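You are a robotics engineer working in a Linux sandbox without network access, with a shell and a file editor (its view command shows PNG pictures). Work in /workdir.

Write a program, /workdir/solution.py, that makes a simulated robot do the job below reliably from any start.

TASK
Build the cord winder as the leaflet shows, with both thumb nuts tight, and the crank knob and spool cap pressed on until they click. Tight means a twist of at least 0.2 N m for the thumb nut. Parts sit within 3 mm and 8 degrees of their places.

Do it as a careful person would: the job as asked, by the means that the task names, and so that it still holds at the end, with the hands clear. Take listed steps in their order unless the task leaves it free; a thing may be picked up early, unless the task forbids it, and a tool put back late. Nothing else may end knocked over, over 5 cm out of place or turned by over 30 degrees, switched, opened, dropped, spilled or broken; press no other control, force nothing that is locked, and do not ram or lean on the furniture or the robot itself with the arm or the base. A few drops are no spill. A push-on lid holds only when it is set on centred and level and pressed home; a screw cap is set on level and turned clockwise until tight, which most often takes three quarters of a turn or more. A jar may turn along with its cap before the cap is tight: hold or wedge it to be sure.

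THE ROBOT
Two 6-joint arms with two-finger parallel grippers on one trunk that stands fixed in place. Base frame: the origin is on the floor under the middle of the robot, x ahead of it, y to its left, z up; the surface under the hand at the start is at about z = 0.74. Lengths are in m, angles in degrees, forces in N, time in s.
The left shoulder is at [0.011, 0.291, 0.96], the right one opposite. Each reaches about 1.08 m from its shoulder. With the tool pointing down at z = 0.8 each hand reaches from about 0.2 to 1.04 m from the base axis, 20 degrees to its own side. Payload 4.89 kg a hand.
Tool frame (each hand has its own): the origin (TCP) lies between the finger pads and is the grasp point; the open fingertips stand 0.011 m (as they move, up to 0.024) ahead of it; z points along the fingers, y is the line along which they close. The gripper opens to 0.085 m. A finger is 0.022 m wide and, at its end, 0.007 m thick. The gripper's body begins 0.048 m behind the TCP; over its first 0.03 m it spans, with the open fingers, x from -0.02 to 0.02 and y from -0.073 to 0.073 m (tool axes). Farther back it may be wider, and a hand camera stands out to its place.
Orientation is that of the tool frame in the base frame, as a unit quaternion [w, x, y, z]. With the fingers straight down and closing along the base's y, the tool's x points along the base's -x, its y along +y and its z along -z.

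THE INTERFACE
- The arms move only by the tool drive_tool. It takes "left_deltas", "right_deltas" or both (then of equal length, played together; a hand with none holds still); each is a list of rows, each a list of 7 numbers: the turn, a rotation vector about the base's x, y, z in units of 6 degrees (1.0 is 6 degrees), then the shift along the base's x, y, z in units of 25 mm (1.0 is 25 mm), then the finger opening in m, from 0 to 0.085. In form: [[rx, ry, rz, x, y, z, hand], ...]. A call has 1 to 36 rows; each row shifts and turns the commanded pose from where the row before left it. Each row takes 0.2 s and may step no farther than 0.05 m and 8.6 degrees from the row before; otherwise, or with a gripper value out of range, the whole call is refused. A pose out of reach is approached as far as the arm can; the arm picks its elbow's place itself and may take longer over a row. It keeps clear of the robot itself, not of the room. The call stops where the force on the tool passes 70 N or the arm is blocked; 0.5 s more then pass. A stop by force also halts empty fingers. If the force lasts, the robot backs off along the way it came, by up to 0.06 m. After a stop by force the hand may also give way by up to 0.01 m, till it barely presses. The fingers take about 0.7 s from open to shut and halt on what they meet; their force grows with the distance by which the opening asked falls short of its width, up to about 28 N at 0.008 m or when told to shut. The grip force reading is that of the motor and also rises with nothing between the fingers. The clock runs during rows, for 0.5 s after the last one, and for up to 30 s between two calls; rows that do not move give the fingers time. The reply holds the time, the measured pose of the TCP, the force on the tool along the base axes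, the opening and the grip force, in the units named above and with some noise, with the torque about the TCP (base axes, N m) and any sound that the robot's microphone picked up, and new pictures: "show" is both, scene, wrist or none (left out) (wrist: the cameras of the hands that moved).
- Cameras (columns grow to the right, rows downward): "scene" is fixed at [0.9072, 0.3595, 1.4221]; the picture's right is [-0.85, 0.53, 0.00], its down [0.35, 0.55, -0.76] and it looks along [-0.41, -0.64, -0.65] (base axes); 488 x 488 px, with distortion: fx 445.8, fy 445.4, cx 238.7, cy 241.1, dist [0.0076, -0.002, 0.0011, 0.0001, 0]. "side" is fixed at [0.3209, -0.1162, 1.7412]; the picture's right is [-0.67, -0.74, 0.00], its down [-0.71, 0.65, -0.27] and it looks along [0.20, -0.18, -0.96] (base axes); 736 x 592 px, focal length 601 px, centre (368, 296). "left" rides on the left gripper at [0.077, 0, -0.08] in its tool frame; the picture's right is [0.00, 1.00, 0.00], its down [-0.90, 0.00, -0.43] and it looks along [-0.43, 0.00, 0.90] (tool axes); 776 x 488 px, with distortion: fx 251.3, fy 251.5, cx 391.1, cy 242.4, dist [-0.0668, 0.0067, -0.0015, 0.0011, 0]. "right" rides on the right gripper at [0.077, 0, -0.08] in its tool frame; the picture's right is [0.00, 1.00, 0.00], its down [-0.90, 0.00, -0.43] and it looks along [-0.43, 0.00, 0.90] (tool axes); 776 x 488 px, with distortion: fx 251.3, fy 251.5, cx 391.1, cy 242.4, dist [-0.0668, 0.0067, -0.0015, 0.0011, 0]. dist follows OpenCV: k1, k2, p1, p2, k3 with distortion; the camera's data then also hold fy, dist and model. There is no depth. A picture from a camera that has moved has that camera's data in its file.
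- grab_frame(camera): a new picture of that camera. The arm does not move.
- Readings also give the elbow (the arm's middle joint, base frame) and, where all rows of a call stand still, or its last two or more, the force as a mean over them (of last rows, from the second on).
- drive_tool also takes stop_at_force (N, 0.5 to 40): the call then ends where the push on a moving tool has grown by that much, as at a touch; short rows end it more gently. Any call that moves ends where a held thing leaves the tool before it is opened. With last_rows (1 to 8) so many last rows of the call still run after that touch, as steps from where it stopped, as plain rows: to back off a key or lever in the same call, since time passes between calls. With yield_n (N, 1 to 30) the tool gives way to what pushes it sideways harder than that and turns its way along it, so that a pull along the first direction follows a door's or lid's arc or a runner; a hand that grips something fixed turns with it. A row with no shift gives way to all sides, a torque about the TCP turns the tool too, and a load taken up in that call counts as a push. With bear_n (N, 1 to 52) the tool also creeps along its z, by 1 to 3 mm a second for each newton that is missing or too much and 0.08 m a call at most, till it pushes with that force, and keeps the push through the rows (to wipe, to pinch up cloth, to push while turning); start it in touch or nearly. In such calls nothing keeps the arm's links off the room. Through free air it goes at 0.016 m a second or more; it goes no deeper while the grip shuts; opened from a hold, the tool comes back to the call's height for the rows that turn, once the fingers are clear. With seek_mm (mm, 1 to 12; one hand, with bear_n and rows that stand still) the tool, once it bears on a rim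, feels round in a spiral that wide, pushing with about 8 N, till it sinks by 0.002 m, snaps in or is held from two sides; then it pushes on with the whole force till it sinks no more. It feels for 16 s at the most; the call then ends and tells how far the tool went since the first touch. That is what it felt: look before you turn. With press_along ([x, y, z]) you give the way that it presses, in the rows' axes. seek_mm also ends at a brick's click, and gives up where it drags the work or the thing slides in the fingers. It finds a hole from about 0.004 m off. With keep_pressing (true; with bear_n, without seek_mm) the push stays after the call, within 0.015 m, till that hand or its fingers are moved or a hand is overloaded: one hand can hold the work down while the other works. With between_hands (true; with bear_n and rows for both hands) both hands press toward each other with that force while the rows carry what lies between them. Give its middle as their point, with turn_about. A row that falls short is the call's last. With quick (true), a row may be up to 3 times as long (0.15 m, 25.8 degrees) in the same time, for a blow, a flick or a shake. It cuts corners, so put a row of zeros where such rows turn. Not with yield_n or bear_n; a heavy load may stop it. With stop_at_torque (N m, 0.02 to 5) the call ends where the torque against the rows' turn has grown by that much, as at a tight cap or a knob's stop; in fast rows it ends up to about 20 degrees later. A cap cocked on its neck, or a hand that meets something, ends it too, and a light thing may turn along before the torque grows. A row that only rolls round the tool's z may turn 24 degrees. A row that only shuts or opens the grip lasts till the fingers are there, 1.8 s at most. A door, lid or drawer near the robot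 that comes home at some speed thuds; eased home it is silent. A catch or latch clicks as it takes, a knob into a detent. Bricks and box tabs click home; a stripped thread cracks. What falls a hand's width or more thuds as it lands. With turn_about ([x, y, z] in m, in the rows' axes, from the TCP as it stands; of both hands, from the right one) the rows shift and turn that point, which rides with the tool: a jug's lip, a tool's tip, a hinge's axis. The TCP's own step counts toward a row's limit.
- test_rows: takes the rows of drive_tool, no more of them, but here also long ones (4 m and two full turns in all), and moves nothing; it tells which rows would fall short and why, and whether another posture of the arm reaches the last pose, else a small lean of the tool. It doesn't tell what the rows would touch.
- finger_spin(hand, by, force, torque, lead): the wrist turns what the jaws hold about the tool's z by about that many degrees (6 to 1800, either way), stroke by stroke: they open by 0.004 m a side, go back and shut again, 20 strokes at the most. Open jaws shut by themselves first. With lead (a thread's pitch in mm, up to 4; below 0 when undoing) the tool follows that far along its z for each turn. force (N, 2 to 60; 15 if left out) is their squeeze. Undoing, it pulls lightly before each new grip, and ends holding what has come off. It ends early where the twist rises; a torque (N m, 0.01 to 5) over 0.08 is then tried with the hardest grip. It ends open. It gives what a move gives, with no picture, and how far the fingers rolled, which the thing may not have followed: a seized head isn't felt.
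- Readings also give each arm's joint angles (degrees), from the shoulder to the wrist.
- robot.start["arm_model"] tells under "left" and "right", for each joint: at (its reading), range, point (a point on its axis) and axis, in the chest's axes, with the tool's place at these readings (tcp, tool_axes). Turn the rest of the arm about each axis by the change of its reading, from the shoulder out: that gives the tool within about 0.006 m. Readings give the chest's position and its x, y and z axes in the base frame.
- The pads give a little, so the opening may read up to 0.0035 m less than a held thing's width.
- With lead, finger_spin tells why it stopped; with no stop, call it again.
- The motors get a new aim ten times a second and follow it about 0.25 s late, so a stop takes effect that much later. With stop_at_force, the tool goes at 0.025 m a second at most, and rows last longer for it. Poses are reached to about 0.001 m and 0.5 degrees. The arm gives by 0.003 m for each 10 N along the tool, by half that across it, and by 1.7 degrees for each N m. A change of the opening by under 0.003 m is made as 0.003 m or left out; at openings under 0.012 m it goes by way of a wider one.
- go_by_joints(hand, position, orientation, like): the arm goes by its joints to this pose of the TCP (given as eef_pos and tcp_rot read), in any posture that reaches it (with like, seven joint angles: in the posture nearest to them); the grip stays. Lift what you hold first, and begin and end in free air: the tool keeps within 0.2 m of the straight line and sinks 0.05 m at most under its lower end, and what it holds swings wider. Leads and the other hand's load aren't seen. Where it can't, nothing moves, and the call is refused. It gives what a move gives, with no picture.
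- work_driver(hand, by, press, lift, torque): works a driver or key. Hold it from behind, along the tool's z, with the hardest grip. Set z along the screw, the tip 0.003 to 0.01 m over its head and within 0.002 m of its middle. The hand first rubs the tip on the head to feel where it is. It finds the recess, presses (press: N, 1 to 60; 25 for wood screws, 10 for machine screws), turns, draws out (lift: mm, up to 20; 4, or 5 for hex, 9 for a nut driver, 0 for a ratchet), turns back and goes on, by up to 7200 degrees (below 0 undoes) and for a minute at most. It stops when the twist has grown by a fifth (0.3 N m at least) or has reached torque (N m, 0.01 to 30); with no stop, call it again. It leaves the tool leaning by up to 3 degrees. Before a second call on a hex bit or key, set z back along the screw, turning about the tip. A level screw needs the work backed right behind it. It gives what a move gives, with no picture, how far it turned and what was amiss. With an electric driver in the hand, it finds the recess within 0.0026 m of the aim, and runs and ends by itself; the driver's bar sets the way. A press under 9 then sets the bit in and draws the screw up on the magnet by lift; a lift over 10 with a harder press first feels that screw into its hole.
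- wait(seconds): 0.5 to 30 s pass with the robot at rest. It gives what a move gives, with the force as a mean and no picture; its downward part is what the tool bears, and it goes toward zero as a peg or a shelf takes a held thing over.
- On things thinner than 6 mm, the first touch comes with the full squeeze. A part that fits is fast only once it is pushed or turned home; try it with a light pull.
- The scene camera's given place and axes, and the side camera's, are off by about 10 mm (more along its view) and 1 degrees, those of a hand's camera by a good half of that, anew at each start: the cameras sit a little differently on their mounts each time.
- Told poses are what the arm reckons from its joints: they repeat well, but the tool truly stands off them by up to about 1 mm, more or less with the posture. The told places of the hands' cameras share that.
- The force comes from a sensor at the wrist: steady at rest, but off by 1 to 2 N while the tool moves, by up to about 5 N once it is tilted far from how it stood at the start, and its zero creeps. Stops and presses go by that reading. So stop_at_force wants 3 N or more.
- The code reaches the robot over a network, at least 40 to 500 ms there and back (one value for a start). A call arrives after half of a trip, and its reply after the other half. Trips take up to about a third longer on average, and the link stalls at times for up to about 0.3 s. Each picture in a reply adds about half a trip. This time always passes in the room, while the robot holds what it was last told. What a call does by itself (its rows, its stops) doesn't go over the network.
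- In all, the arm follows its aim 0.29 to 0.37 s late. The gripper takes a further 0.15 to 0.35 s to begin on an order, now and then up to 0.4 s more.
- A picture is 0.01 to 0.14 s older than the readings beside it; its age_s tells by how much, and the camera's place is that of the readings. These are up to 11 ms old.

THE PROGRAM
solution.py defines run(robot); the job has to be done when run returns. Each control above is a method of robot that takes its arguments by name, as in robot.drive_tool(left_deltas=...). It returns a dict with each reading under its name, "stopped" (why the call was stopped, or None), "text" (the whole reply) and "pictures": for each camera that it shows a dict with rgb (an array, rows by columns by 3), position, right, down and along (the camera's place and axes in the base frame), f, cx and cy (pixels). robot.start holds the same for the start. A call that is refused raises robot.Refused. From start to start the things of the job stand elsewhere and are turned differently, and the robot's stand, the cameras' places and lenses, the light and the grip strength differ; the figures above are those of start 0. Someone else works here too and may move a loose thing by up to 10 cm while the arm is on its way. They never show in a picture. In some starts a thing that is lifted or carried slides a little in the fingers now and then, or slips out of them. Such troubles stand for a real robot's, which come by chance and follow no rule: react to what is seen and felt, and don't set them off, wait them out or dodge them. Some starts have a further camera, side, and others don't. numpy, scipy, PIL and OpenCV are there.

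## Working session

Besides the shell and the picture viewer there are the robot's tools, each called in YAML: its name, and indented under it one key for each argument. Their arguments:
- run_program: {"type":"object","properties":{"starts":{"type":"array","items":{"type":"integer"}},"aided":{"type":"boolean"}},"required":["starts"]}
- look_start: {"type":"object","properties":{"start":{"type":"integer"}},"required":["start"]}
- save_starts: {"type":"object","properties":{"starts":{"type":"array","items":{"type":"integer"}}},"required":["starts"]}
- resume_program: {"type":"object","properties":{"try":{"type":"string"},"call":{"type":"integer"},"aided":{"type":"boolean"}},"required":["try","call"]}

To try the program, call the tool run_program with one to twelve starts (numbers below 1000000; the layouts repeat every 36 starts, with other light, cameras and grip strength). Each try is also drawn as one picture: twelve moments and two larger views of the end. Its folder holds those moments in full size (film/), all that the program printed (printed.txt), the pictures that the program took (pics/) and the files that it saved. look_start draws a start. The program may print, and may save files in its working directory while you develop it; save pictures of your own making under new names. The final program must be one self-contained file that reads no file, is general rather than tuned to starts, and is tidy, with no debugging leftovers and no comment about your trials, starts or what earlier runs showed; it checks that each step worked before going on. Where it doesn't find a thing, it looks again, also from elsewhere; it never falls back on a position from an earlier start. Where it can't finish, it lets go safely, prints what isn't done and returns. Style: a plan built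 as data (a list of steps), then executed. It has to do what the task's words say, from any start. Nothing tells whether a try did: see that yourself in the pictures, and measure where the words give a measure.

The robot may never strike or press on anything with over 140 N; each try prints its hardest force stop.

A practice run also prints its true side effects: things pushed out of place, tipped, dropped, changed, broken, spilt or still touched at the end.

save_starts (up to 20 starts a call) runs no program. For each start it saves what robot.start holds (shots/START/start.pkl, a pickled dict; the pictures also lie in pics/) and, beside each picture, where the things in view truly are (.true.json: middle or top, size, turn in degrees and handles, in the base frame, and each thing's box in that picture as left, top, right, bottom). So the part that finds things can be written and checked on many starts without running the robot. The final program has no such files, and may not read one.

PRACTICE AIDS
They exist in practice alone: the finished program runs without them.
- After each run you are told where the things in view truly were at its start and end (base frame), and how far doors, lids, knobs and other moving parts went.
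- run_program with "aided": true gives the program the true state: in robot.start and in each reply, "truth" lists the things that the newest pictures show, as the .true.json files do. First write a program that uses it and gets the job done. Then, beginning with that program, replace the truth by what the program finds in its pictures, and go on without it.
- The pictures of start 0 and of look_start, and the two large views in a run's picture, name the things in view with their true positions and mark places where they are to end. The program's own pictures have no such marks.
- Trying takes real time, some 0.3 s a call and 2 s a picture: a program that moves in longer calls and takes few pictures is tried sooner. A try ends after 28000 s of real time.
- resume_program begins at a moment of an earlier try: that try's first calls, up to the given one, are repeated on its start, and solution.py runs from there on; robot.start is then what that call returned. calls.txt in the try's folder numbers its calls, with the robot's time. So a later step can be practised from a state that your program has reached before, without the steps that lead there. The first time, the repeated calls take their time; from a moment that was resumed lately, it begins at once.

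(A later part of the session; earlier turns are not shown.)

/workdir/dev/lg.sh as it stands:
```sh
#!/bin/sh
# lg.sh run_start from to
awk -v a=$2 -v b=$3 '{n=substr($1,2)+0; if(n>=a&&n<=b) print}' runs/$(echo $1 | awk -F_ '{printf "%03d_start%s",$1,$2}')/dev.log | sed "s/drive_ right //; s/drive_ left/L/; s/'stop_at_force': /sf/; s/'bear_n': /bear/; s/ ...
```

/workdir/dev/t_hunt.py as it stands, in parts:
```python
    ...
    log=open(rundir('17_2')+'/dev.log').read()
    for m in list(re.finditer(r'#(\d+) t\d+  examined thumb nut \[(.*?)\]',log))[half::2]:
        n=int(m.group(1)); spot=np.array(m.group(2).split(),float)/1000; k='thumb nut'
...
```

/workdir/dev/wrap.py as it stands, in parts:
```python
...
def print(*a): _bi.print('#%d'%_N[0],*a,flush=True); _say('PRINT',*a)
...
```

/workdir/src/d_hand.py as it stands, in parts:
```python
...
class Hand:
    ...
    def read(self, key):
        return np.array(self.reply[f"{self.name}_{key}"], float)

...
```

run_program:
  starts: [2,4,5,7,8,10,11,12,13,15,17,18]
  aided: true

```text
start 2: the program ran to its end; ended at 1071 s after 312 calls; force stops 0; side effects: none; picture: runs/021_start2/film.png
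truly, at the start (base frame, m): winder base middle [0.889, -0.08, 0.764], turned -101.0 degrees; large gear middle [0.742, -0.184, 0.758], turned 141.0 degrees; idler gear middle [0.97, 0.125, 0.745], turned -49.0 degrees; spindle gear middle [0.783, 0.139, 0.778], turned -164.0 degrees; gear bridge middle [0.607, -0.332, 0.745], turned -140.0 degrees; crank middle [0.806, -0.398, 0.755], turned 2.0 degrees; empty spool middle [0.938, -0.307, 0.76], turned 90.0 degrees; cord guide middle [0.834, -0.343, 0.766], turned -37.0 degrees; thumb nut middle [1.034, 0.027, 0.747], turned -166.0 degrees; thumb nut middle [0.73, -0.067, 0.747], turned -164.0 degrees; crank knob middle [0.855, -0.493, 0.754], turned 68.0 degrees; spool cap middle [0.683, -0.5, 0.747], turned -96.0 degrees; blue lock plunger middle [0.775, 0.295, 0.756], turned -108.0 degrees; green lock plunger middle [0.755, 0.365, 0.756], turned -84.0 degrees; yellow lock plunger middle [0.855, 0.29, 0.756], turned -75.0 degrees
truly, at the end (base frame, m): winder base middle [0.858, -0.106, 0.764], turned -87.0 degrees; large gear middle [0.856, -0.059, 0.774], turned 93.0 degrees; idler gear middle [0.858, -0.105, 0.76], turned -24.0 degrees; spindle gear middle [0.86, -0.138, 0.793], turned -147.0 degrees; gear bridge middle [0.857, -0.089, 0.772], turned -87.0 degrees; crank middle [0.855, -0.042, 0.794], turned 94.0 degrees; empty spool middle [0.86, -0.138, 0.799], turned 151.0 degrees; cord guide middle [0.864, -0.22, 0.78], turned -87.0 degrees; thumb nut middle [0.862, -0.183, 0.784], turned -135.0 degrees; thumb nut middle [0.853, 0.005, 0.784], turned -100.0 degrees; crank knob middle [0.853, -0.022, 0.806], turned 99.0 degrees; spool cap middle [0.86, -0.138, 0.828], turned -97.0 degrees
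#310 The cord winder is built.

start 4: the program ran to its end; ended at 870 s after 268 calls; force stops 0; side effects: none; picture: runs/021_start4/film.png
truly, at the start (base frame, m): winder base middle [0.795, -0.272, 0.764], turned 64.0 degrees; large gear middle [0.789, 0.112, 0.758], turned 168.0 degrees; idler gear middle [0.949, 0.145, 0.745], turned -9.0 degrees; spindle gear middle [0.67, 0.025, 0.778], turned -30.0 degrees; gear bridge middle [0.518, -0.451, 0.745], turned 56.0 degrees; crank middle [0.706, -0.552, 0.755], turned 142.0 degrees; empty spool middle [0.917, -0.482, 0.76], turned -48.0 degrees; cord guide middle [0.849, -0.621, 0.766], turned -143.0 degrees; thumb nut middle [0.609, -0.095, 0.747], turned 2.0 degrees; thumb nut middle [0.796, -0.036, 0.747], turned -101.0 degrees; crank knob middle [0.624, -0.313, 0.754], turned -148.0 degrees; spool cap middle [0.63, -0.358, 0.747], turned -23.0 degrees; blue lock plunger middle [0.675, 0.345, 0.756], turned -108.0 degrees; yellow lock plunger middle [0.755, 0.34, 0.756], turned -75.0 degrees; green lock plunger middle [0.655, 0.415, 0.756], turned -84.0 degrees; white lock plunger middle [0.735, 0.415, 0.756], turned -80.0 degrees
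truly, at the end (base frame, m): winder base middle [0.795, -0.273, 0.764], turned 64.0 degrees; large gear middle [0.775, -0.315, 0.774], turned -115.0 degrees; idler gear middle [0.795, -0.273, 0.76], turned -17.0 degrees; spindle gear middle [0.809, -0.244, 0.793], turned 3.0 degrees; gear bridge middle [0.788, -0.288, 0.772], turned 65.0 degrees; crank middle [0.768, -0.331, 0.793], turned -115.0 degrees; empty spool middle [0.809, -0.244, 0.799], turned -58.0 degrees; cord guide middle [0.845, -0.169, 0.78], turned -115.0 degrees; thumb nut middle [0.747, -0.373, 0.784], turned 46.0 degrees; thumb nut middle [0.828, -0.203, 0.784], turned -117.0 degrees; crank knob middle [0.759, -0.349, 0.806], turned -139.0 degrees; spool cap middle [0.809, -0.244, 0.828], turned -11.0 degrees; nest plate middle [0.628, 0.605, 0.747], turned -92.0 degrees; green lock plunger middle [0.655, 0.415, 0.756], turned -84.0 degrees
#266 The cord winder is built.

start 5: the program ran to its end; ended at 1076 s after 306 calls; force stops 0; side effects: none; picture: runs/021_start5/film.png
truly, at the start (base frame, m): winder base middle [0.854, -0.289, 0.764], turned -84.0 degrees; large gear middle [0.689, -0.079, 0.758], turned -100.0 degrees; idler gear middle [0.875, -0.08, 0.745], turned 111.0 degrees; spindle gear middle [0.72, -0.274, 0.778], turned 52.0 degrees; gear bridge middle [0.647, -0.431, 0.745], turned -110.0 degrees; crank middle [0.951, -0.385, 0.755], turned -91.0 degrees; empty spool middle [0.886, -0.567, 0.76], turned 131.0 degrees; cord guide middle [0.918, -0.505, 0.766], turned 100.0 degrees; thumb nut middle [0.879, 0.076, 0.747], turned 89.0 degrees; thumb nut middle [0.811, 0.005, 0.747], turned 99.0 degrees; crank knob middle [0.876, -0.678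, 0.754], turned 5.0 degrees; spool cap middle [0.745, -0.416, 0.747], turned -152.0 degrees; blue lock plunger middle [0.775, 0.245, 0.756], turned -108.0 degrees; green lock plunger middle [0.755, 0.315, 0.756], turned -84.0 degrees
truly, at the end (base frame, m): winder base middle [0.854, -0.289, 0.764], turned -84.0 degrees; large gear middle [0.849, -0.243, 0.774], turned -143.0 degrees; idler gear middle [0.853, -0.289, 0.76], turned 70.0 degrees; spindle gear middle [0.857, -0.321, 0.793], turned 96.0 degrees; gear bridge middle [0.852, -0.273, 0.772], turned -84.0 degrees; crank middle [0.847, -0.226, 0.794], turned 96.0 degrees; empty spool middle [0.856, -0.321, 0.799], turned 38.0 degrees; cord guide middle [0.865, -0.404, 0.78], turned 96.0 degrees; thumb nut middle [0.861, -0.366, 0.784], turned 168.0 degrees; thumb nut middle [0.843, -0.179, 0.784], turned -65.0 degrees; crank knob middle [0.845, -0.206, 0.806], turned 27.0 degrees; spool cap middle [0.857, -0.321, 0.828], turned -127.0 degrees
#200 Setback: the crank slipped from the fingers.
#256 Setback: the spool has slid in the fingers.
#304 The cord winder is built.

start 7: the simulator could not run this start; take another

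start 8: the program ran to its end; ended at 882 s after 260 calls; force stops 0; side effects: none; picture: runs/021_start8/film.png
truly, at the start (base frame, m): winder base middle [0.666, -0.33, 0.764], turned -78.0 degrees; large gear middle [0.876, 0.001, 0.758], turned 49.0 degrees; idler gear middle [0.675, -0.131, 0.745], turned -149.0 degrees; spindle gear middle [0.601, 0.046, 0.778], turned 169.0 degrees; gear bridge middle [0.532, -0.287, 0.745], turned -88.0 degrees; crank middle [0.463, -0.51, 0.755], turned 111.0 degrees; empty spool middle [0.699, -0.729, 0.76], turned 153.0 degrees; cord guide middle [0.65, -0.652, 0.766], turned -167.0 degrees; thumb nut middle [0.777, -0.29, 0.747], turned 58.0 degrees; thumb nut middle [0.756, -0.156, 0.747], turned 155.0 degrees; crank knob middle [0.534, -0.433, 0.754], turned -44.0 degrees; spool cap middle [0.804, -0.641, 0.747], turned 8.0 degrees; blue lock plunger middle [0.625, 0.245, 0.756], turned -108.0 degrees; yellow lock plunger middle [0.705, 0.24, 0.756], turned -75.0 degrees; green lock plunger middle [0.605, 0.315, 0.756], turned -84.0 degrees; white lock plunger middle [0.685, 0.315, 0.756], turned -80.0 degrees
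truly, at the end (base frame, m): winder base middle [0.666, -0.33, 0.764], turned -79.0 degrees; large gear middle [0.656, -0.284, 0.774], turned 102.0 degrees; idler gear middle [0.665, -0.33, 0.76], turned -142.0 degrees; spindle gear middle [0.672, -0.361, 0.793], turned 163.0 degrees; gear bridge middle [0.662, -0.313, 0.772], turned -79.0 degrees; crank middle [0.653, -0.267, 0.793], turned 102.0 degrees; empty spool middle [0.672, -0.361, 0.799], turned 164.0 degrees; cord guide middle [0.688, -0.442, 0.78], turned 102.0 degrees; thumb nut middle [0.644, -0.221, 0.784], turned 100.0 degrees; thumb nut middle [0.681, -0.405, 0.784], turned 15.0 degrees; crank knob middle [0.649, -0.247, 0.806], turned -9.0 degrees; spool cap middle [0.672, -0.361, 0.828], turned 32.0 degrees; nest plate middle [0.578, 0.505, 0.747], turned -92.0 degrees; green lock plunger middle [0.605, 0.315, 0.756], turned -84.0 degrees
#258 The cord winder is built.

start 10: the program ran to its end; ended at 821 s after 260 calls; force stops 0; side effects: none; picture: runs/021_start10/film.png
truly, at the start (base frame, m): winder base middle [0.69, -0.22, 0.764], turned -90.0 degrees; large gear middle [0.671, -0.013, 0.758], turned -90.0 degrees; idler gear middle [0.804, -0.126, 0.745], turned -159.0 degrees; spindle gear middle [0.671, 0.18, 0.778], turned -176.0 degrees; gear bridge middle [0.494, -0.229, 0.745], turned -173.0 degrees; crank middle [0.552, -0.424, 0.755], turned -151.0 degrees; empty spool middle [0.784, -0.294, 0.76], turned 100.0 degrees; cord guide middle [0.487, -0.319, 0.766], turned 43.0 degrees; thumb nut middle [0.704, 0.095, 0.747], turned -59.0 degrees; thumb nut middle [0.583, -0.161, 0.747], turned 166.0 degrees; crank knob middle [0.736, -0.429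, 0.754], turned 110.0 degrees; spool cap middle [0.714, -0.543, 0.747], turned 96.0 degrees; blue lock plunger middle [0.625, 0.345, 0.756], turned -108.0 degrees; yellow lock plunger middle [0.705, 0.34, 0.756], turned -75.0 degrees; plunger carton middle [0.995, 0.125, 0.782], turned -93.0 degrees; green lock plunger middle [0.605, 0.415, 0.756], turned -84.0 degrees
truly, at the end (base frame, m): winder base middle [0.691, -0.22, 0.764], turned -90.0 degrees; large gear middle [0.691, -0.173, 0.774], turned 33.0 degrees; idler gear middle [0.691, -0.219, 0.76], turned -60.0 degrees; spindle gear middle [0.691, -0.252, 0.793], turned 142.0 degrees; gear bridge middle [0.691, -0.202, 0.772], turned -90.0 degrees; crank middle [0.691, -0.156, 0.794], turned 89.0 degrees; empty spool middle [0.691, -0.252, 0.799], turned 22.0 degrees; cord guide middle [0.691, -0.335, 0.78], turned 90.0 degrees; thumb nut middle [0.691, -0.297, 0.784], turned -51.0 degrees; thumb nut middle [0.691, -0.109, 0.784], turned -137.0 degrees; crank knob middle [0.691, -0.135, 0.806], turned 140.0 degrees; spool cap middle [0.691, -0.252, 0.828], turned 129.0 degrees; nest plate middle [0.578, 0.605, 0.747], turned -92.0 degrees; green lock plunger middle [0.605, 0.415, 0.756], turned -84.0 degrees; blue lock plunger middle [0.625, 0.345, 0.756], turned -108.0 degrees
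#258 The cord winder is built.

start 11: the simulator could not run this start; take another

start 12: the program ran to its end; ended at 985 s after 296 calls; force stops 0; side effects: none; picture: runs/021_start12/film.png
truly, at the start (base frame, m): winder base middle [0.702, -0.225, 0.764], turned -84.0 degrees; large gear middle [0.58, 0.187, 0.758], turned -143.0 degrees; idler gear middle [0.768, 0.088, 0.745], turned -99.0 degrees; spindle gear middle [0.725, 0.0, 0.778], turned 123.0 degrees; gear bridge middle [0.487, -0.134, 0.745], turned 89.0 degrees; crank middle [0.61, -0.455, 0.755], turned 62.0 degrees; empty spool middle [0.81, -0.274, 0.76], turned 62.0 degrees; cord guide middle [0.695, -0.469, 0.766], turned -16.0 degrees; thumb nut middle [0.683, 0.071, 0.747], turned -109.0 degrees; thumb nut middle [0.554, -0.099, 0.747], turned 153.0 degrees; crank knob middle [0.581, -0.375, 0.754], turned 136.0 degrees; spool cap middle [0.498, -0.401, 0.747], turned -176.0 degrees; blue lock plunger middle [0.625, 0.345, 0.756], turned -108.0 degrees; yellow lock plunger middle [0.705, 0.34, 0.756], turned -75.0 degrees
truly, at the end (base frame, m): winder base middle [0.702, -0.225, 0.764], turned -84.0 degrees; large gear middle [0.697, -0.178, 0.774], turned 163.0 degrees; idler gear middle [0.702, -0.225, 0.76], turned 16.0 degrees; spindle gear middle [0.706, -0.257, 0.793], turned 98.0 degrees; gear bridge middle [0.7, -0.207, 0.772], turned -84.0 degrees; crank middle [0.695, -0.161, 0.794], turned 99.0 degrees; empty spool middle [0.706, -0.257, 0.799], turned 96.0 degrees; cord guide middle [0.716, -0.339, 0.78], turned -83.0 degrees; thumb nut middle [0.711, -0.301, 0.784], turned -79.0 degrees; thumb nut middle [0.69, -0.115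, 0.784], turned 73.0 degrees; crank knob middle [0.691, -0.141, 0.806], turned 154.0 degrees; spool cap middle [0.706, -0.257, 0.828], turned -173.0 degrees; nest plate middle [0.578, 0.605, 0.747], turned -92.0 degrees; green lock plunger middle [0.605, 0.415, 0.756], turned -84.0 degrees; blue lock plunger middle [0.625, 0.345, 0.756], turned -108.0 degrees; white lock plunger middle [0.685, 0.415, 0.756], turned -80.0 degrees
#68 Setback: the bridge has slid in the fingers.
#94 Setback: the thumb nut has slid in the fingers.
#283 Setback: the cord guide may not sit in its place.
#294 The cord winder is built.

start 13: the program did not end by itself; ended at 177 s after 45 calls; force stops 0; side effects: none; picture: runs/021_start13/film.png
truly, at the start (base frame, m): winder base middle [0.75, -0.201, 0.764], turned -87.0 degrees; large gear middle [0.662, 0.084, 0.758], turned 79.0 degrees; idler gear middle [0.759, 0.072, 0.745], turned 102.0 degrees; spindle gear middle [0.546, 0.139, 0.778], turned -10.0 degrees; gear bridge middle [0.508, -0.116, 0.745], turned -28.0 degrees; crank middle [0.658, -0.221, 0.755], turned -99.0 degrees; empty spool middle [0.497, -0.432, 0.76], turned -61.0 degrees; cord guide middle [0.669, -0.517, 0.766], turned -95.0 degrees; thumb nut middle [0.677, 0.195, 0.747], turned 21.0 degrees; thumb nut middle [0.884, 0.152, 0.747], turned -150.0 degrees; crank knob middle [0.662, -0.46, 0.754], turned 87.0 degrees; spool cap middle [0.668, -0.565, 0.747], turned 164.0 degrees; blue lock plunger middle [0.625, 0.345, 0.756], turned -108.0 degrees; yellow lock plunger middle [0.705, 0.34, 0.756], turned -75.0 degrees; green lock plunger middle [0.605, 0.415, 0.756], turned -84.0 degrees; white lock plunger middle [0.685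, 0.415, 0.756], turned -80.0 degrees
truly, at the end (base frame, m): winder base middle [0.75, -0.201, 0.764], turned -87.0 degrees; large gear middle [0.748, -0.154, 0.774], turned -32.0 degrees; idler gear middle [0.759, 0.072, 0.745], turned 102.0 degrees; spindle gear middle [0.738, -0.218, 0.792], turned -108.0 degrees; gear bridge middle [0.508, -0.116, 0.745], turned -28.0 degrees; crank middle [0.658, -0.221, 0.755], turned -99.0 degrees; empty spool middle [0.497, -0.432, 0.76], turned -61.0 degrees; cord guide middle [0.669, -0.517, 0.766], turned -95.0 degrees; thumb nut middle [0.677, 0.195, 0.747], turned 21.0 degrees; thumb nut middle [0.884, 0.152, 0.747], turned -150.0 degrees; crank knob middle [0.662, -0.46, 0.754], turned 87.0 degrees; spool cap middle [0.668, -0.565, 0.747], turned 164.0 degrees; leaflet middle [0.949, -0.293, 0.873], turned -89.0 degrees; nest plate middle [0.578, 0.605, 0.747], turned -92.0 degrees; plunger carton middle [0.995, 0.125, 0.782], turned -93.0 degrees; green lock plunger middle [0.605, 0.415, 0.756], turned -84.0 degrees
#38 Setback: the spindle gear slipped from the fingers.

start 15: the program did not end by itself; ended at 184 s after 57 calls; force stops 0; side effects: none; picture: runs/021_start15/film.png
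truly, at the start (base frame, m): winder base middle [0.772, -0.336, 0.764], turned -90.0 degrees; large gear middle [0.706, -0.007, 0.758], turned 170.0 degrees; idler gear middle [0.828, -0.037, 0.745], turned -85.0 degrees; spindle gear middle [0.864, -0.308, 0.778], turned -134.0 degrees; gear bridge middle [0.625, -0.265, 0.745], turned -101.0 degrees; crank middle [0.653, -0.571, 0.755], turned -147.0 degrees; empty spool middle [0.763, -0.564, 0.76], turned -12.0 degrees; cord guide middle [0.862, -0.586, 0.766], turned -49.0 degrees; thumb nut middle [0.847, 0.069, 0.747], turned -128.0 degrees; thumb nut middle [0.624, -0.078, 0.747], turned 55.0 degrees; crank knob middle [0.816, -0.676, 0.754], turned 69.0 degrees; spool cap middle [0.566, -0.649, 0.747], turned -24.0 degrees; blue lock plunger middle [0.725, 0.245, 0.756], turned -108.0 degrees; green lock plunger middle [0.705, 0.315, 0.756], turned -84.0 degrees; yellow lock plunger middle [0.805, 0.24, 0.756], turned -75.0 degrees
truly, at the end (base frame, m): winder base middle [0.772, -0.336, 0.764], turned -90.0 degrees; large gear middle [0.771, -0.289, 0.774], turned 105.0 degrees; idler gear middle [0.771, -0.335, 0.76], turned -135.0 degrees; spindle gear middle [0.772, -0.368, 0.793], turned -150.0 degrees; gear bridge middle [0.625, -0.265, 0.745], turned -101.0 degrees; crank middle [0.653, -0.571, 0.755], turned -147.0 degrees; empty spool middle [0.763, -0.564, 0.76], turned -12.0 degrees; cord guide middle [0.862, -0.586, 0.766], turned -49.0 degrees; thumb nut middle [0.847, 0.069, 0.747], turned -128.0 degrees; thumb nut middle [0.624, -0.078, 0.747], turned 55.0 degrees; crank knob middle [0.816, -0.676, 0.754], turned 69.0 degrees; spool cap middle [0.566, -0.649, 0.747], turned -24.0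 degrees; leaflet middle [1.011, -0.386, 0.873], turned -86.0 degrees; nest plate middle [0.678, 0.505, 0.747], turned -92.0 degrees

start 17: the program ran to its end; ended at 953 s after 267 calls; force stops 0; side effects: none; picture: runs/021_start17/film.png
truly, at the start (base frame, m): winder base middle [0.763, -0.334, 0.764], turned 102.0 degrees; large gear middle [0.526, -0.005, 0.758], turned -169.0 degrees; idler gear middle [0.799, 0.139, 0.745], turned 65.0 degrees; spindle gear middle [0.582, -0.244, 0.778], turned -43.0 degrees; gear bridge middle [0.502, -0.414, 0.745], turned 92.0 degrees; crank middle [0.736, -0.099, 0.755], turned 9.0 degrees; empty spool middle [0.646, -0.657, 0.76], turned -36.0 degrees; cord guide middle [0.747, -0.576, 0.766], turned 159.0 degrees; thumb nut middle [0.665, -0.089, 0.747], turned 94.0 degrees; thumb nut middle [0.764, -0.025, 0.747], turned -28.0 degrees; crank knob middle [0.648, -0.385, 0.754], turned -84.0 degrees; spool cap middle [0.717, -0.519, 0.747], turned 79.0 degrees
truly, at the end (base frame, m): winder base middle [0.762, -0.335, 0.764], turned 102.0 degrees; large gear middle [0.773, -0.38, 0.774], turned 103.0 degrees; idler gear middle [0.762, -0.335, 0.76], turned -86.0 degrees; spindle gear middle [0.755, -0.303, 0.793], turned -18.0 degrees; gear bridge middle [0.765, -0.351, 0.772], turned 103.0 degrees; crank middle [0.777, -0.397, 0.794], turned -77.0 degrees; empty spool middle [0.755, -0.303, 0.799], turned -18.0 degrees; cord guide middle [0.738, -0.222, 0.78], turned 103.0 degrees; thumb nut middle [0.786, -0.443, 0.784], turned -88.0 degrees; thumb nut middle [0.746, -0.259, 0.784], turned 16.0 degrees; crank knob middle [0.781, -0.416, 0.806], turned -82.0 degrees;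 spool cap middle [0.755, -0.303, 0.828], turned 102.0 degrees; nest plate middle [0.628, 0.555, 0.747], turned -92.0 degrees; green lock plunger middle [0.655, 0.365, 0.756], turned -84.0 degrees
#265 The cord winder is built.

start 18: the simulator could not run this start; take another
```

```bash
cd /workdir; free -m; df -h /workdir /tmp | cat; du -sh runs; ls runs | grep 021; for s in 13 15; do echo == $s; ls runs/021_start$s | grep -v "^v\|^state"; tail -5 runs/021_start$s/dev.log | cut -c1-200; tail -3 runs/021_start$s/calls.txt; tail -5 runs/021_start$s/printed.txt; done; dmesg 2>/dev/null | tail -5; cat /sys/fs/cgroup/memory.events /sys/fs/cgroup/memory.peak /sys/fs/cgroup/memory.max 2>/dev/null; ps aux --sort=-rss | head -5 | cut -c1-200
```

```text
               total        used        free      shared  buff/cache   available
Mem:            3984         369        3209          13         635        3615
Swap:              0           0           0
Filesystem      Size  Used Avail Use% Mounted on
/dev/vda        252G  5.8G   76G   8% /
/dev/vda        252G  5.8G   76G   8% /
4.1G	runs
021_start10
021_start11
021_start12
021_start13
021_start15
021_start17
021_start18
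021_start2
021_start4
021_start5
021_start7
021_start8
== 13
calls.txt
dev.log
film
film.png
pics
printed.txt
solution.py
#33 t129  recognise spindle gear  [-0.1 -0.2  0.2] 0.61
#34 t134    drive_ right {'stop_at_force': 6} [545.1 140.2 775.2] F [ 0.2 -0.5  1. ] w40.3   
#35 t135  held spindle gear w15.8 [ 0.5  0.9  0.1 -0.1 -0.2  0.7] 0.57
#37 t144    drive_ right {'stop_at_force': 4} [ 751.  -230.   840.3] F [1.1 4.7 0.3] w10.1  stopped in row 3 (right hand): force 
#38 t147 PRINT Setback: the spindle gear slipped from the fingers.
43 166.3 s drive_tool
44 171.7 s drive_tool
45 176.6 s drive_tool
#38 Setback: the spindle gear slipped from the fingers.
== 15
calls.txt
dev.log
film
film.png
pics
printed.txt
solution.py
#53 t178    drive_ right {'bear_n': 4} [ 771.2 -335.3  778.1] F [-1.5 -0.4  5. ] w43.2   
#53 t178  lowered [ 0.4 -0.5 -0.4 -0.  -0.2 -0.3]
#56 t183  base [ 0.1 -0.1 -0. ] 0.78
#56 t183  confirmed  idler gear 0.76 [-0.3  0.7  0.8] yaw 44.7
#56 t183 STEP put_on bridge cpu 50
55 181.1 s drive_tool
56 182.7 s drive_tool
57 184.1 s drive_tool
USER       PID %CPU %MEM    VSZ   RSS TTY      STAT START   TIME COMMAND
root         1  0.4  0.3  66392 14004 ?        S<Ll Dec23   2:41 /process_api --firecracker-init --addr 0.0.0.0:2024 --max-ws-buffer-size 32768 --block-local-connections --log-vsock-port 5002 --contro
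agent     8522  0.0  0.1   7112  4236 ?        R    07:20   0:00 ps aux --sort=-rss
agent      444  0.0  0.0   6168  3384 ?        Ss   Dec23   0:00 bash /dev/fd/3
```

```bash
cd /workdir && for s in 2 4 5 7 8 10 11 12 13 15 17 18; do d=runs/021_start$s; echo $s $(ls $d | wc -l) first $(ls -tr --time-style=+%T -l $d | sed -n 2p | awk '{print $6,$7}') last $(ls -t --time-style=+%T -l $d | sed -n 2p | awk '{print $6,$7}') "devlog" $(stat -c %y $d/dev.log 2>/dev/null| cut -c12-19) $(tail -1 $d/dev.log 2>/dev/null | cut -c1-70); done; ls -la runs/021_start7 | head; sh dev/lg.sh 21_13 30 60
```

```text
2 130 first 00:00:00 film.png last 07:18:52 film devlog 07:18:10 #312 t1071 END cpu 186
4 109 first 00:00:00 film.png last 07:14:20 film devlog 07:13:52 #268 t870 END cpu 131
5 135 first 00:00:00 film.png last 07:19:05 film devlog 07:18:26 #306 t1076 END cpu 169
7 50 first 06:36:25 solution.py last 06:50:52 v70.pkl devlog 06:50:37 #68 t276 grasp idler gear left drawback 13 lean 0 roll -40
8 109 first 00:00:00 film.png last 07:14:25 film devlog 07:13:58 #260 t882 END cpu 139
10 105 first 00:00:00 film.png last 07:14:35 film devlog 07:14:05 #260 t821 END cpu 125
11 55 first 06:36:47 solution.py last 06:50:57 dev.log devlog 06:50:57 #85 t293 recognise thumb nut [ 0.2 -0.2 0.2] 0.72
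12 127 first 00:00:00 film.png last 07:16:25 film devlog 07:15:41 #296 t985 END cpu 159
13 40 first 00:00:00 film.png last 06:48:33 film devlog 06:43:15 #38 t147 PRINT Setback: the spindle gear slipped from the fingers.
15 44 first 00:00:00 film.png last 06:48:11 film devlog 06:43:18 #56 t183 STEP put_on bridge cpu 50
17 109 first 00:00:00 film.png last 07:15:43 film devlog 07:15:04 #267 t953 END cpu 133
18 57 first 06:36:24 solution.py last 06:51:00 dev.log devlog 06:51:00 #87 t301 base [ 0.1 -0.6 0.1] 0.50
total 20604
drwxr-xr-x  4 agent agent   4096 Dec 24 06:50 .
drwxr-xr-x 62 agent agent   4096 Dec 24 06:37 ..
drwxr-xr-x  2 agent agent   4096 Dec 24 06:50 .link
-rw-r--r--  1 agent agent   3899 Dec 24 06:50 dev.log
drwxr-xr-x  2 agent agent   4096 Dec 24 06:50 pics
-rw-r--r--  1 agent agent     54 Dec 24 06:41 printed.txt
-rw-r--r--  1 agent agent  97178 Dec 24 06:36 solution.py
-rw-r--r--  1 agent agent  82362 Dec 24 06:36 state0.pkl
-rw-r--r--  1 agent agent  84657 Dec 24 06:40 state14.pkl
#30 t120 base [-0.4 0.2 0. ] 0.75
#30 t120 confirmed large gear 0.70 [-0.2 0.3 0.8] yaw 0.1
#30 t120 STEP put_on spindle gear cpu 44
#31 t122 grasp spindle gear right drawback 0 lean 0 roll -10
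#32 t126 recognise spindle gear [-0.2 -0.2 1.2] 0.57
#32 t126 grasp spindle gear right drawback 0 lean 0 roll -9
#33 t129 recognise spindle gear [-0.1 -0.2 0.2] 0.61
#34 t134 {sf6} [545.1 140.2 775.2] F [ 0.2 -0.5 1. ] w40.3 
#35 t135 held spindle gear w15.8 [ 0.5 0.9 0.1 -0.1 -0.2 0.7] 0.57
#37 t144 {sf4} [ 751. -230. 840.3] F [1.1 4.7 0.3] w10.1 row 3: force 
#38 t147 PRINT Setback: the spindle gear slipped from the fingers.
```

View /workdir/runs/021_start13/film.png

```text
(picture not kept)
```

```bash
cd /workdir && cat > dev/sm.py <<'EOF'
# summary of runs: sm.py 21
import sys,glob,re,numpy as np
for d in sorted(glob.glob('/workdir/runs/%03d_start*'%int(sys.argv[1])),key=lambda d:int(d.split('start')[-1])):
    try: L=open(d+'/dev.log').read()
    except OSError: continue
    base=[(m.group(1),np.array(m.group(2).split(),float),float(m.group(3))) for m in re.finditer(r'#(\d+) t\d+  base \[(.*?)\] ([\d.]+)',L)]
    if not base: print(d); continue
    lo=lambda pat:min([(float(m.group('v')),m.group('k'),m.group(1)) for m in re.finditer(r'#(\d+) t\d+  '+pat,L)],default='')
    print(d.split('/')[-1],'base min %.2f max'%min(b[2] for b in base),np.abs([b[1] for b in base]).max(0),
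      'recog',*lo(r'recognise (?P<k>[a-z ]+?)  \[.*\] (?P<v>[\d.]+)'),'| held',*lo(r'held (?P<k>[a-z ]+) w.*\] (?P<v>[\d.]+)'),'| conf',*lo(r'confirmed  (?P<k>[a-z ]+) (?P<v>[\d.]+)'))
    step='';w={}
    for l in L.split('\n'):
        if ' STEP ' in l: step=' '.join(l.split()[4:]).split(' cpu')[0]
        if ' wiggle ' in l: w[step]=w.get(step,0)+1
    print('    wiggles',w,'tight',''.join(x[0] for x in re.findall(r' tight (\w+)',L)),'ran',re.findall(r'ran down (\d+)',L),'thumb',re.findall(r' thumb (True.*|False.*)',L),'rss',max(map(int,re.findall(r'rss (\d+)',L)),default=0))
    for l in L.split('\n'):
        if re.search('examined|SETBACK|Traceback|Stopped|crack|thud|blocked|hold False',l): print('    ',re.sub(' +',' ',l)[:170])
EOF
python dev/sm.py 21
```

```text
021_start2 base min 0.49 max [0.8 1.9 0.7] recog 0.43 spindle gear 56 | held 0.27 base 19 | conf 0.54 spindle gear 77
    wiggles {'large gear': 1, 'thumb nut': 1} tight TTTT ran ['1920', '2000'] thumb [] rss 0
021_start4 base min 0.54 max [0.8 0.3 0.2] recog 0.51 spindle gear 32 | held 0.39 spool 226 | conf 0.47 spindle gear 43
    wiggles {'thumb nut': 2} tight TTTT ran ['1920', '2000'] thumb [] rss 0
021_start5 base min 0.51 max [0.7 1.4 0.5] recog 0.61 thumb nut 115 | held 0.4 crank 211 | conf 0.58 spindle gear 43
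    wiggles {'thumb nut': 1, 'crank knob': 1} tight TTTT ran ['1920', '2000'] thumb [] rss 0
     #207 t718 examined crank [ 970. -310. 746.] -> [ 964.1 -314. 750.5] lean 90 agr 0.64 true[-0.1 -1. 0.5] tilt 90
     #222 t796 examined crank [ 706. -322. 746.] -> [ 710.1 -323. 755.1] lean 0 agr 0.76 true[ 0.9 0. -0.1] tilt 0
     #256 t925 hold False [ 0. -0. -2. 0. 0. 0.] 0.33
021_start7 base min 0.72 max [0.3 0.3 0. ] recog 0.61 large gear 19 | held 0.43 spindle gear 57 | conf 0.57 spindle gear 67
    wiggles {'spindle gear': 1} tight  ran [] thumb [] rss 0
     #31 t132 examined large gear [ 782. -198. 746.] -> [ 787.3 -195.3 785.6] lean 37 agr 0.69 true[-0.3 0.3 -0.6] tilt 37
021_start8 base min 0.50 max [0.5 0.8 0.3] recog 0.44 spindle gear 44 | held 0.39 spool 221 | conf 0.39 spindle gear 55
    wiggles {'large gear': 1, 'thumb nut': 1} tight TTTT ran ['1920', '1976'] thumb [] rss 0
021_start10 base min 0.64 max [1.  1.  0.3] recog 0.64 large gear 19 | held 0.52 large gear 22 | conf 0.57 spindle gear 44
    wiggles {'thumb nut': 3, 'cord guide': 1} tight TTTT ran ['1920', '2000'] thumb [] rss 0
021_start11 base min 0.59 max [0.5 0.4 0.1] recog 0.58 idler gear 58 | held 0.56 idler gear 60 | conf 0.55 spindle gear 44
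    wiggles {} tight  ran [] thumb [] rss 0
     #50 t180 hold False [0. 0. 4. 0. 0. 0.] 0.22
021_start12 base min 0.48 max [1.1 0.9 0.6] recog 0.51 spindle gear 34 | held 0.37 spool 248 | conf 0.51 spindle gear 47
    wiggles {'large gear': 1, 'spindle gear': 1, 'idler gear': 1, 'bridge': 1, 'thumb nut': 1, 'cord guide': 1} tight TTTT ran ['1920', '2080'] thumb [] rss 0
     #68 t229 hold False [ 0. -0. -6. 0. 0. 0.] 0.19
     #94 t349 hold False [-0. -0. 3. 0. 0. 0.] 0.22
     #95 t354 hold False [-0. -0. 3.5 0. 0. 0. ] 0.21
     #106 t392 examined thumb nut [ 562. -142. 746.] -> [ 560.1 -139.2 747.5] lean 0 agr 0.54 true[ 0.9 -0.8 -0.5] tilt 0
     #283 t919 confirmed SETBACK cord guide 0.55 [0.1 1.4 3.1] yaw -179.5
     #290 t948 examined cord guide [ 714. -338. 770.] -> [ 714.7 -338.5 780.2] lean 1 agr 0.58 true[ 1.3 -0.5 -0.2] tilt 0
021_start13 base min 0.75 max [0.4 0.2 0.1] recog 0.57 spindle gear 32 | held 0.5 large gear 22 | conf 0.7 large gear 30
    wiggles {} tight  ran [] thumb [] rss 0
021_start15 base min 0.75 max [0.5 0.3 0.1] recog 0.56 spindle gear 32 | held 0.49 spindle gear 35 | conf 0.51 spindle gear 43
    wiggles {} tight  ran [] thumb [] rss 0
021_start17 base min 0.41 max [1.  1.  0.2] recog 0.49 spindle gear 35 | held 0.54 idler gear 63 | conf 0.49 spindle gear 47
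    wiggles {'large gear': 1, 'thumb nut': 2} tight TTTT ran ['1920', '1976'] thumb [] rss 0
021_start18 base min 0.50 max [0.5 0.6 0.1] recog 0.45 spindle gear 32 | held 0.42 spindle gear 35 | conf 0.42 spindle gear 43
    wiggles {} tight  ran [] thumb [] rss 0
```

```bash
cd /workdir && wc -l src/*.py && cat build.sh && cat src/d_hand.py
```

```text
  309 src/a_geometry.py
  255 src/b_vision.py
  249 src/c_finding.py
  144 src/d_hand.py
  166 src/e_planning.py
  287 src/f_bench.py
  359 src/g_build.py
 1769 total
#!/bin/sh
# ./build.sh            -> final solution.py ;  ./build.sh dev [state.pkl] [extra.py] -> with logging
cd /workdir; cat src/*.py > solution.py
if [ "$1" = dev ]; then cat dev/wrap.py >> solution.py
  [ -n "$2" ] && echo "_RESUME='/workdir/$2'" >> solution.py
  [ -n "$3" ] && cat $3 >> solution.py
fi
python -m py_compile solution.py; rm -rf __pycache__


# ---------------------------------------------------------------- the arms

FINGERS_DOWN = np.diag([-1.0, 1, -1])
WIDE_OPEN = 0.085
UPPER_ARM, FOREARM, WRIST_ASIDE, WRIST_LINK, WRIST_TO_TOOL = 0.425, 0.392, 0.1333, 0.0997, 0.242
STRIDE, LADEN_STRIDE, SWING, MOST_ROWS = 0.045, 0.016, 8.3, 36


def tool_pose(place, yaw, lean=(0, 0, 0)):
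    """The tool pointing down, turned by yaw (0: camera towards the robot), then leant by a rotation vector."""
    return pose(place, axes=Rotation.from_rotvec(lean, degrees=True).as_matrix() @ pose(yaw=yaw)[:3, :3] @ FINGERS_DOWN)


def yaw_and_lean(tool):
    upright = pose(axes=tool[:3, :3] @ FINGERS_DOWN)
    lean = unit(np.cross(UP, upright[:3, 2])) * lean_of(upright)
    return yaw_of(nudged(upright, np.r_[0, 0, 0, -np.radians(lean)])), lean


class Hand:
    """One arm: its readings, the pose it was last told to take, and what it holds."""

    def __init__(self, robot, name):
        self.robot, self.name, self.reply = robot, name, robot.start
        self.side = 1 if name == "left" else -1
        self.pivot = np.array([0.06, 0.42 * self.side, 0.96])
        self.mount = Mount()
        self.opening = WIDE_OPEN
        self.aim, self.free_moves = self.frame, 1
        self.load, self.hold, self.grasp, self.likeness = None, None, None, 0
        self.clicked = False

    def read(self, key):
        return np.array(self.reply[f"{self.name}_{key}"], float)

    @property
    def frame(self):
        w, x, y, z = self.read("tcp_rot")
        return pose(self.read("eef_pos"), axes=Rotation.from_quat([x, y, z, w]).as_matrix())

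    def azimuth(self, tool):
        """The heading of the plane in which the arm folds when the tool is at this pose."""
        wrist = apply(tool, (0, 0, -WRIST_TO_TOOL)) - self.pivot
        offset = np.arcsin(min(1.0, WRIST_ASIDE / np.hypot(*wrist[:2])))
        return np.degrees(np.arctan2(wrist[1], wrist[0]) + self.side * offset)

    def fold(self, tool):
        """How much farther the arm could stretch from this pose, and points along its wrist and forearm."""
        azimuth, wrist = self.azimuth(tool), apply(tool, (0, 0, -WRIST_TO_TOOL))
        ahead, across = heading(azimuth), heading(azimuth + 90)
        joint = wrist + WRIST_LINK * unit(np.cross(across, tool[:3, 2]))
        reach = np.array([(joint - self.pivot) @ ahead, joint[2] - self.pivot[2]])
        span = np.linalg.norm(reach)
        bend = np.arccos(np.clip((span ** 2 + UPPER_ARM ** 2 - FOREARM ** 2) / (2 * UPPER_ARM * span), -1, 1))
        rise = np.arctan2(*reach[::-1]) + bend
        elbow = self.pivot + UPPER_ARM * (np.cos(rise) * ahead + np.sin(rise) * UP)
        forearm = np.linspace(self.pivot + reach[0] * ahead + reach[1] * UP, elbow, 7)
        return UPPER_ARM + FOREARM - span, np.vstack([wrist, joint, (joint + forearm[0]) / 2, forearm])

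    def reaches(self, tool, spare=2 * MM):
        return spare < self.fold(tool)[0] < 0.61

    def roll(self, tool):
        """The wrist's roll at this pose, from the middle of its range."""
        return wrap(yaw_and_lean(tool)[0] - self.azimuth(tool))

    def between(self, start, end, stride=STRIDE, swing=SWING):
        """Evenly spaced poses after start up to end, along which the wrist stays inside its range."""
        ends = np.array([np.r_[tool[:3, 3], self.azimuth(tool) + self.roll(tool), yaw_and_lean(tool)[1]]
                         for tool in (start, end)])
        way = ends[1] - ends[0]
        count = int(np.ceil(max(np.linalg.norm(way[:3]) / stride, np.linalg.norm(way[3:]) / swing, 1)))
        return [tool_pose(at[:3], at[3], at[4:]) for at in np.linspace(*ends, count + 1)[1:]]

    def take(self, reply, free=False):
        """Notes a reply. After a touch the aim is where the tool got; in free air it is the mean of such readings."""
        self.reply = reply
        self.clicked |= bool(re.search("heard:.*(snap|click)", reply["text"]))
        self.free_moves = self.free_moves + 1 if free else 1
        frame = self.frame
        miss = np.r_[frame[:3, 3] - self.aim[:3, 3], cv2.Rodrigues(frame[:3, :3] @ self.aim[:3, :3].T)[0].ravel()]
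        self.aim = nudged(self.aim, miss / (min(self.free_moves, 4) if np.abs(miss[:3]).max() < 1.5 * MM else 1))
        if self.load:
            self.load.frame = frame @ self.hold
        return reply

    def drive(self, frames, **options):
        """Takes the tool through these poses, a row each, and tells why it stopped short, if it did."""
        for first in range(0, len(frames), MOST_ROWS):
            rows, aim = [], self.aim
            for frame in frames[first:first + MOST_ROWS]:
                turn = Rotation.from_matrix(frame[:3, :3] @ aim[:3, :3].T).as_rotvec(degrees=True)
                rows.append([*map(float, np.r_[turn / 6, (frame[:3, 3] - aim[:3, 3]) / 0.025, self.opening])])
                aim = frame
            last = first + MOST_ROWS >= len(frames)
            given = {key: value for key, value in options.items() if last or key != "show"}
            reply, self.aim = self.robot.drive_tool(**{f"{self.name}_deltas": rows}, **given), aim
            touched = reply["stopped"] or "bear_n" in options or "yield_n" in options
            if last or touched:
                self.take(reply, free=not touched)
            if reply["stopped"]:
                return reply["stopped"]
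        return None

    def go(self, *waypoints, stride=None, swing=SWING, rest=1, **options):
        frames, stride = [self.aim], stride or (LADEN_STRIDE if self.load else STRIDE)
        for waypoint in waypoints:
            frames += self.between(frames[-1], waypoint, stride, swing)
        return self.drive(frames[1:] + frames[-1:] * rest, **options)

    def settle(self, tool):
        """Goes to a pose near by, and once more if it came off it."""
        self.go(tool)
        if np.linalg.norm((self.frame - tool)[:3, 3]) > 0.8 * MM:
            self.go(tool)

    def feel_down(self, depth, force=4, stride=2 * MM):
        """Goes straight down until it meets something, and tells whether it did."""
        return bool(self.go(raised(self.aim, -depth), stride=stride, stop_at_force=force))

    def roll_by(self, *strokes, **options):
        """Rolls the upright tool briskly; each stroke is a turn and the opening kept during it."""
        rows = []
        for turn, opening in strokes:
            count = max(1, int(np.ceil(abs(turn) / 23)))
            rows += [[0, 0, float(turn) / count / 6, 0, 0, 0, opening]] * count
            self.aim, self.opening = nudged(self.aim, np.radians([0, 0, 0, 0, 0, turn])), opening
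        reply = self.robot.drive_tool(**{f"{self.name}_deltas": rows}, **options)
        return self.take(reply, free=not reply["stopped"])["stopped"]

    def set_fingers(self, opening, **options):
        self.opening = min(opening, WIDE_OPEN)
        self.drive([self.aim] * 2, **options)

    def view(self):
        return View(self.reply["pictures"][self.name], self.mount, float(self.read("width")))

    def look(self, *waypoints):
        """Goes by the waypoints, if any, and takes a picture once the arm is at rest."""
        if self.go(*waypoints, rest=2, show="wrist"):
            self.go(rest=2, show="wrist")
        return self.view()
```

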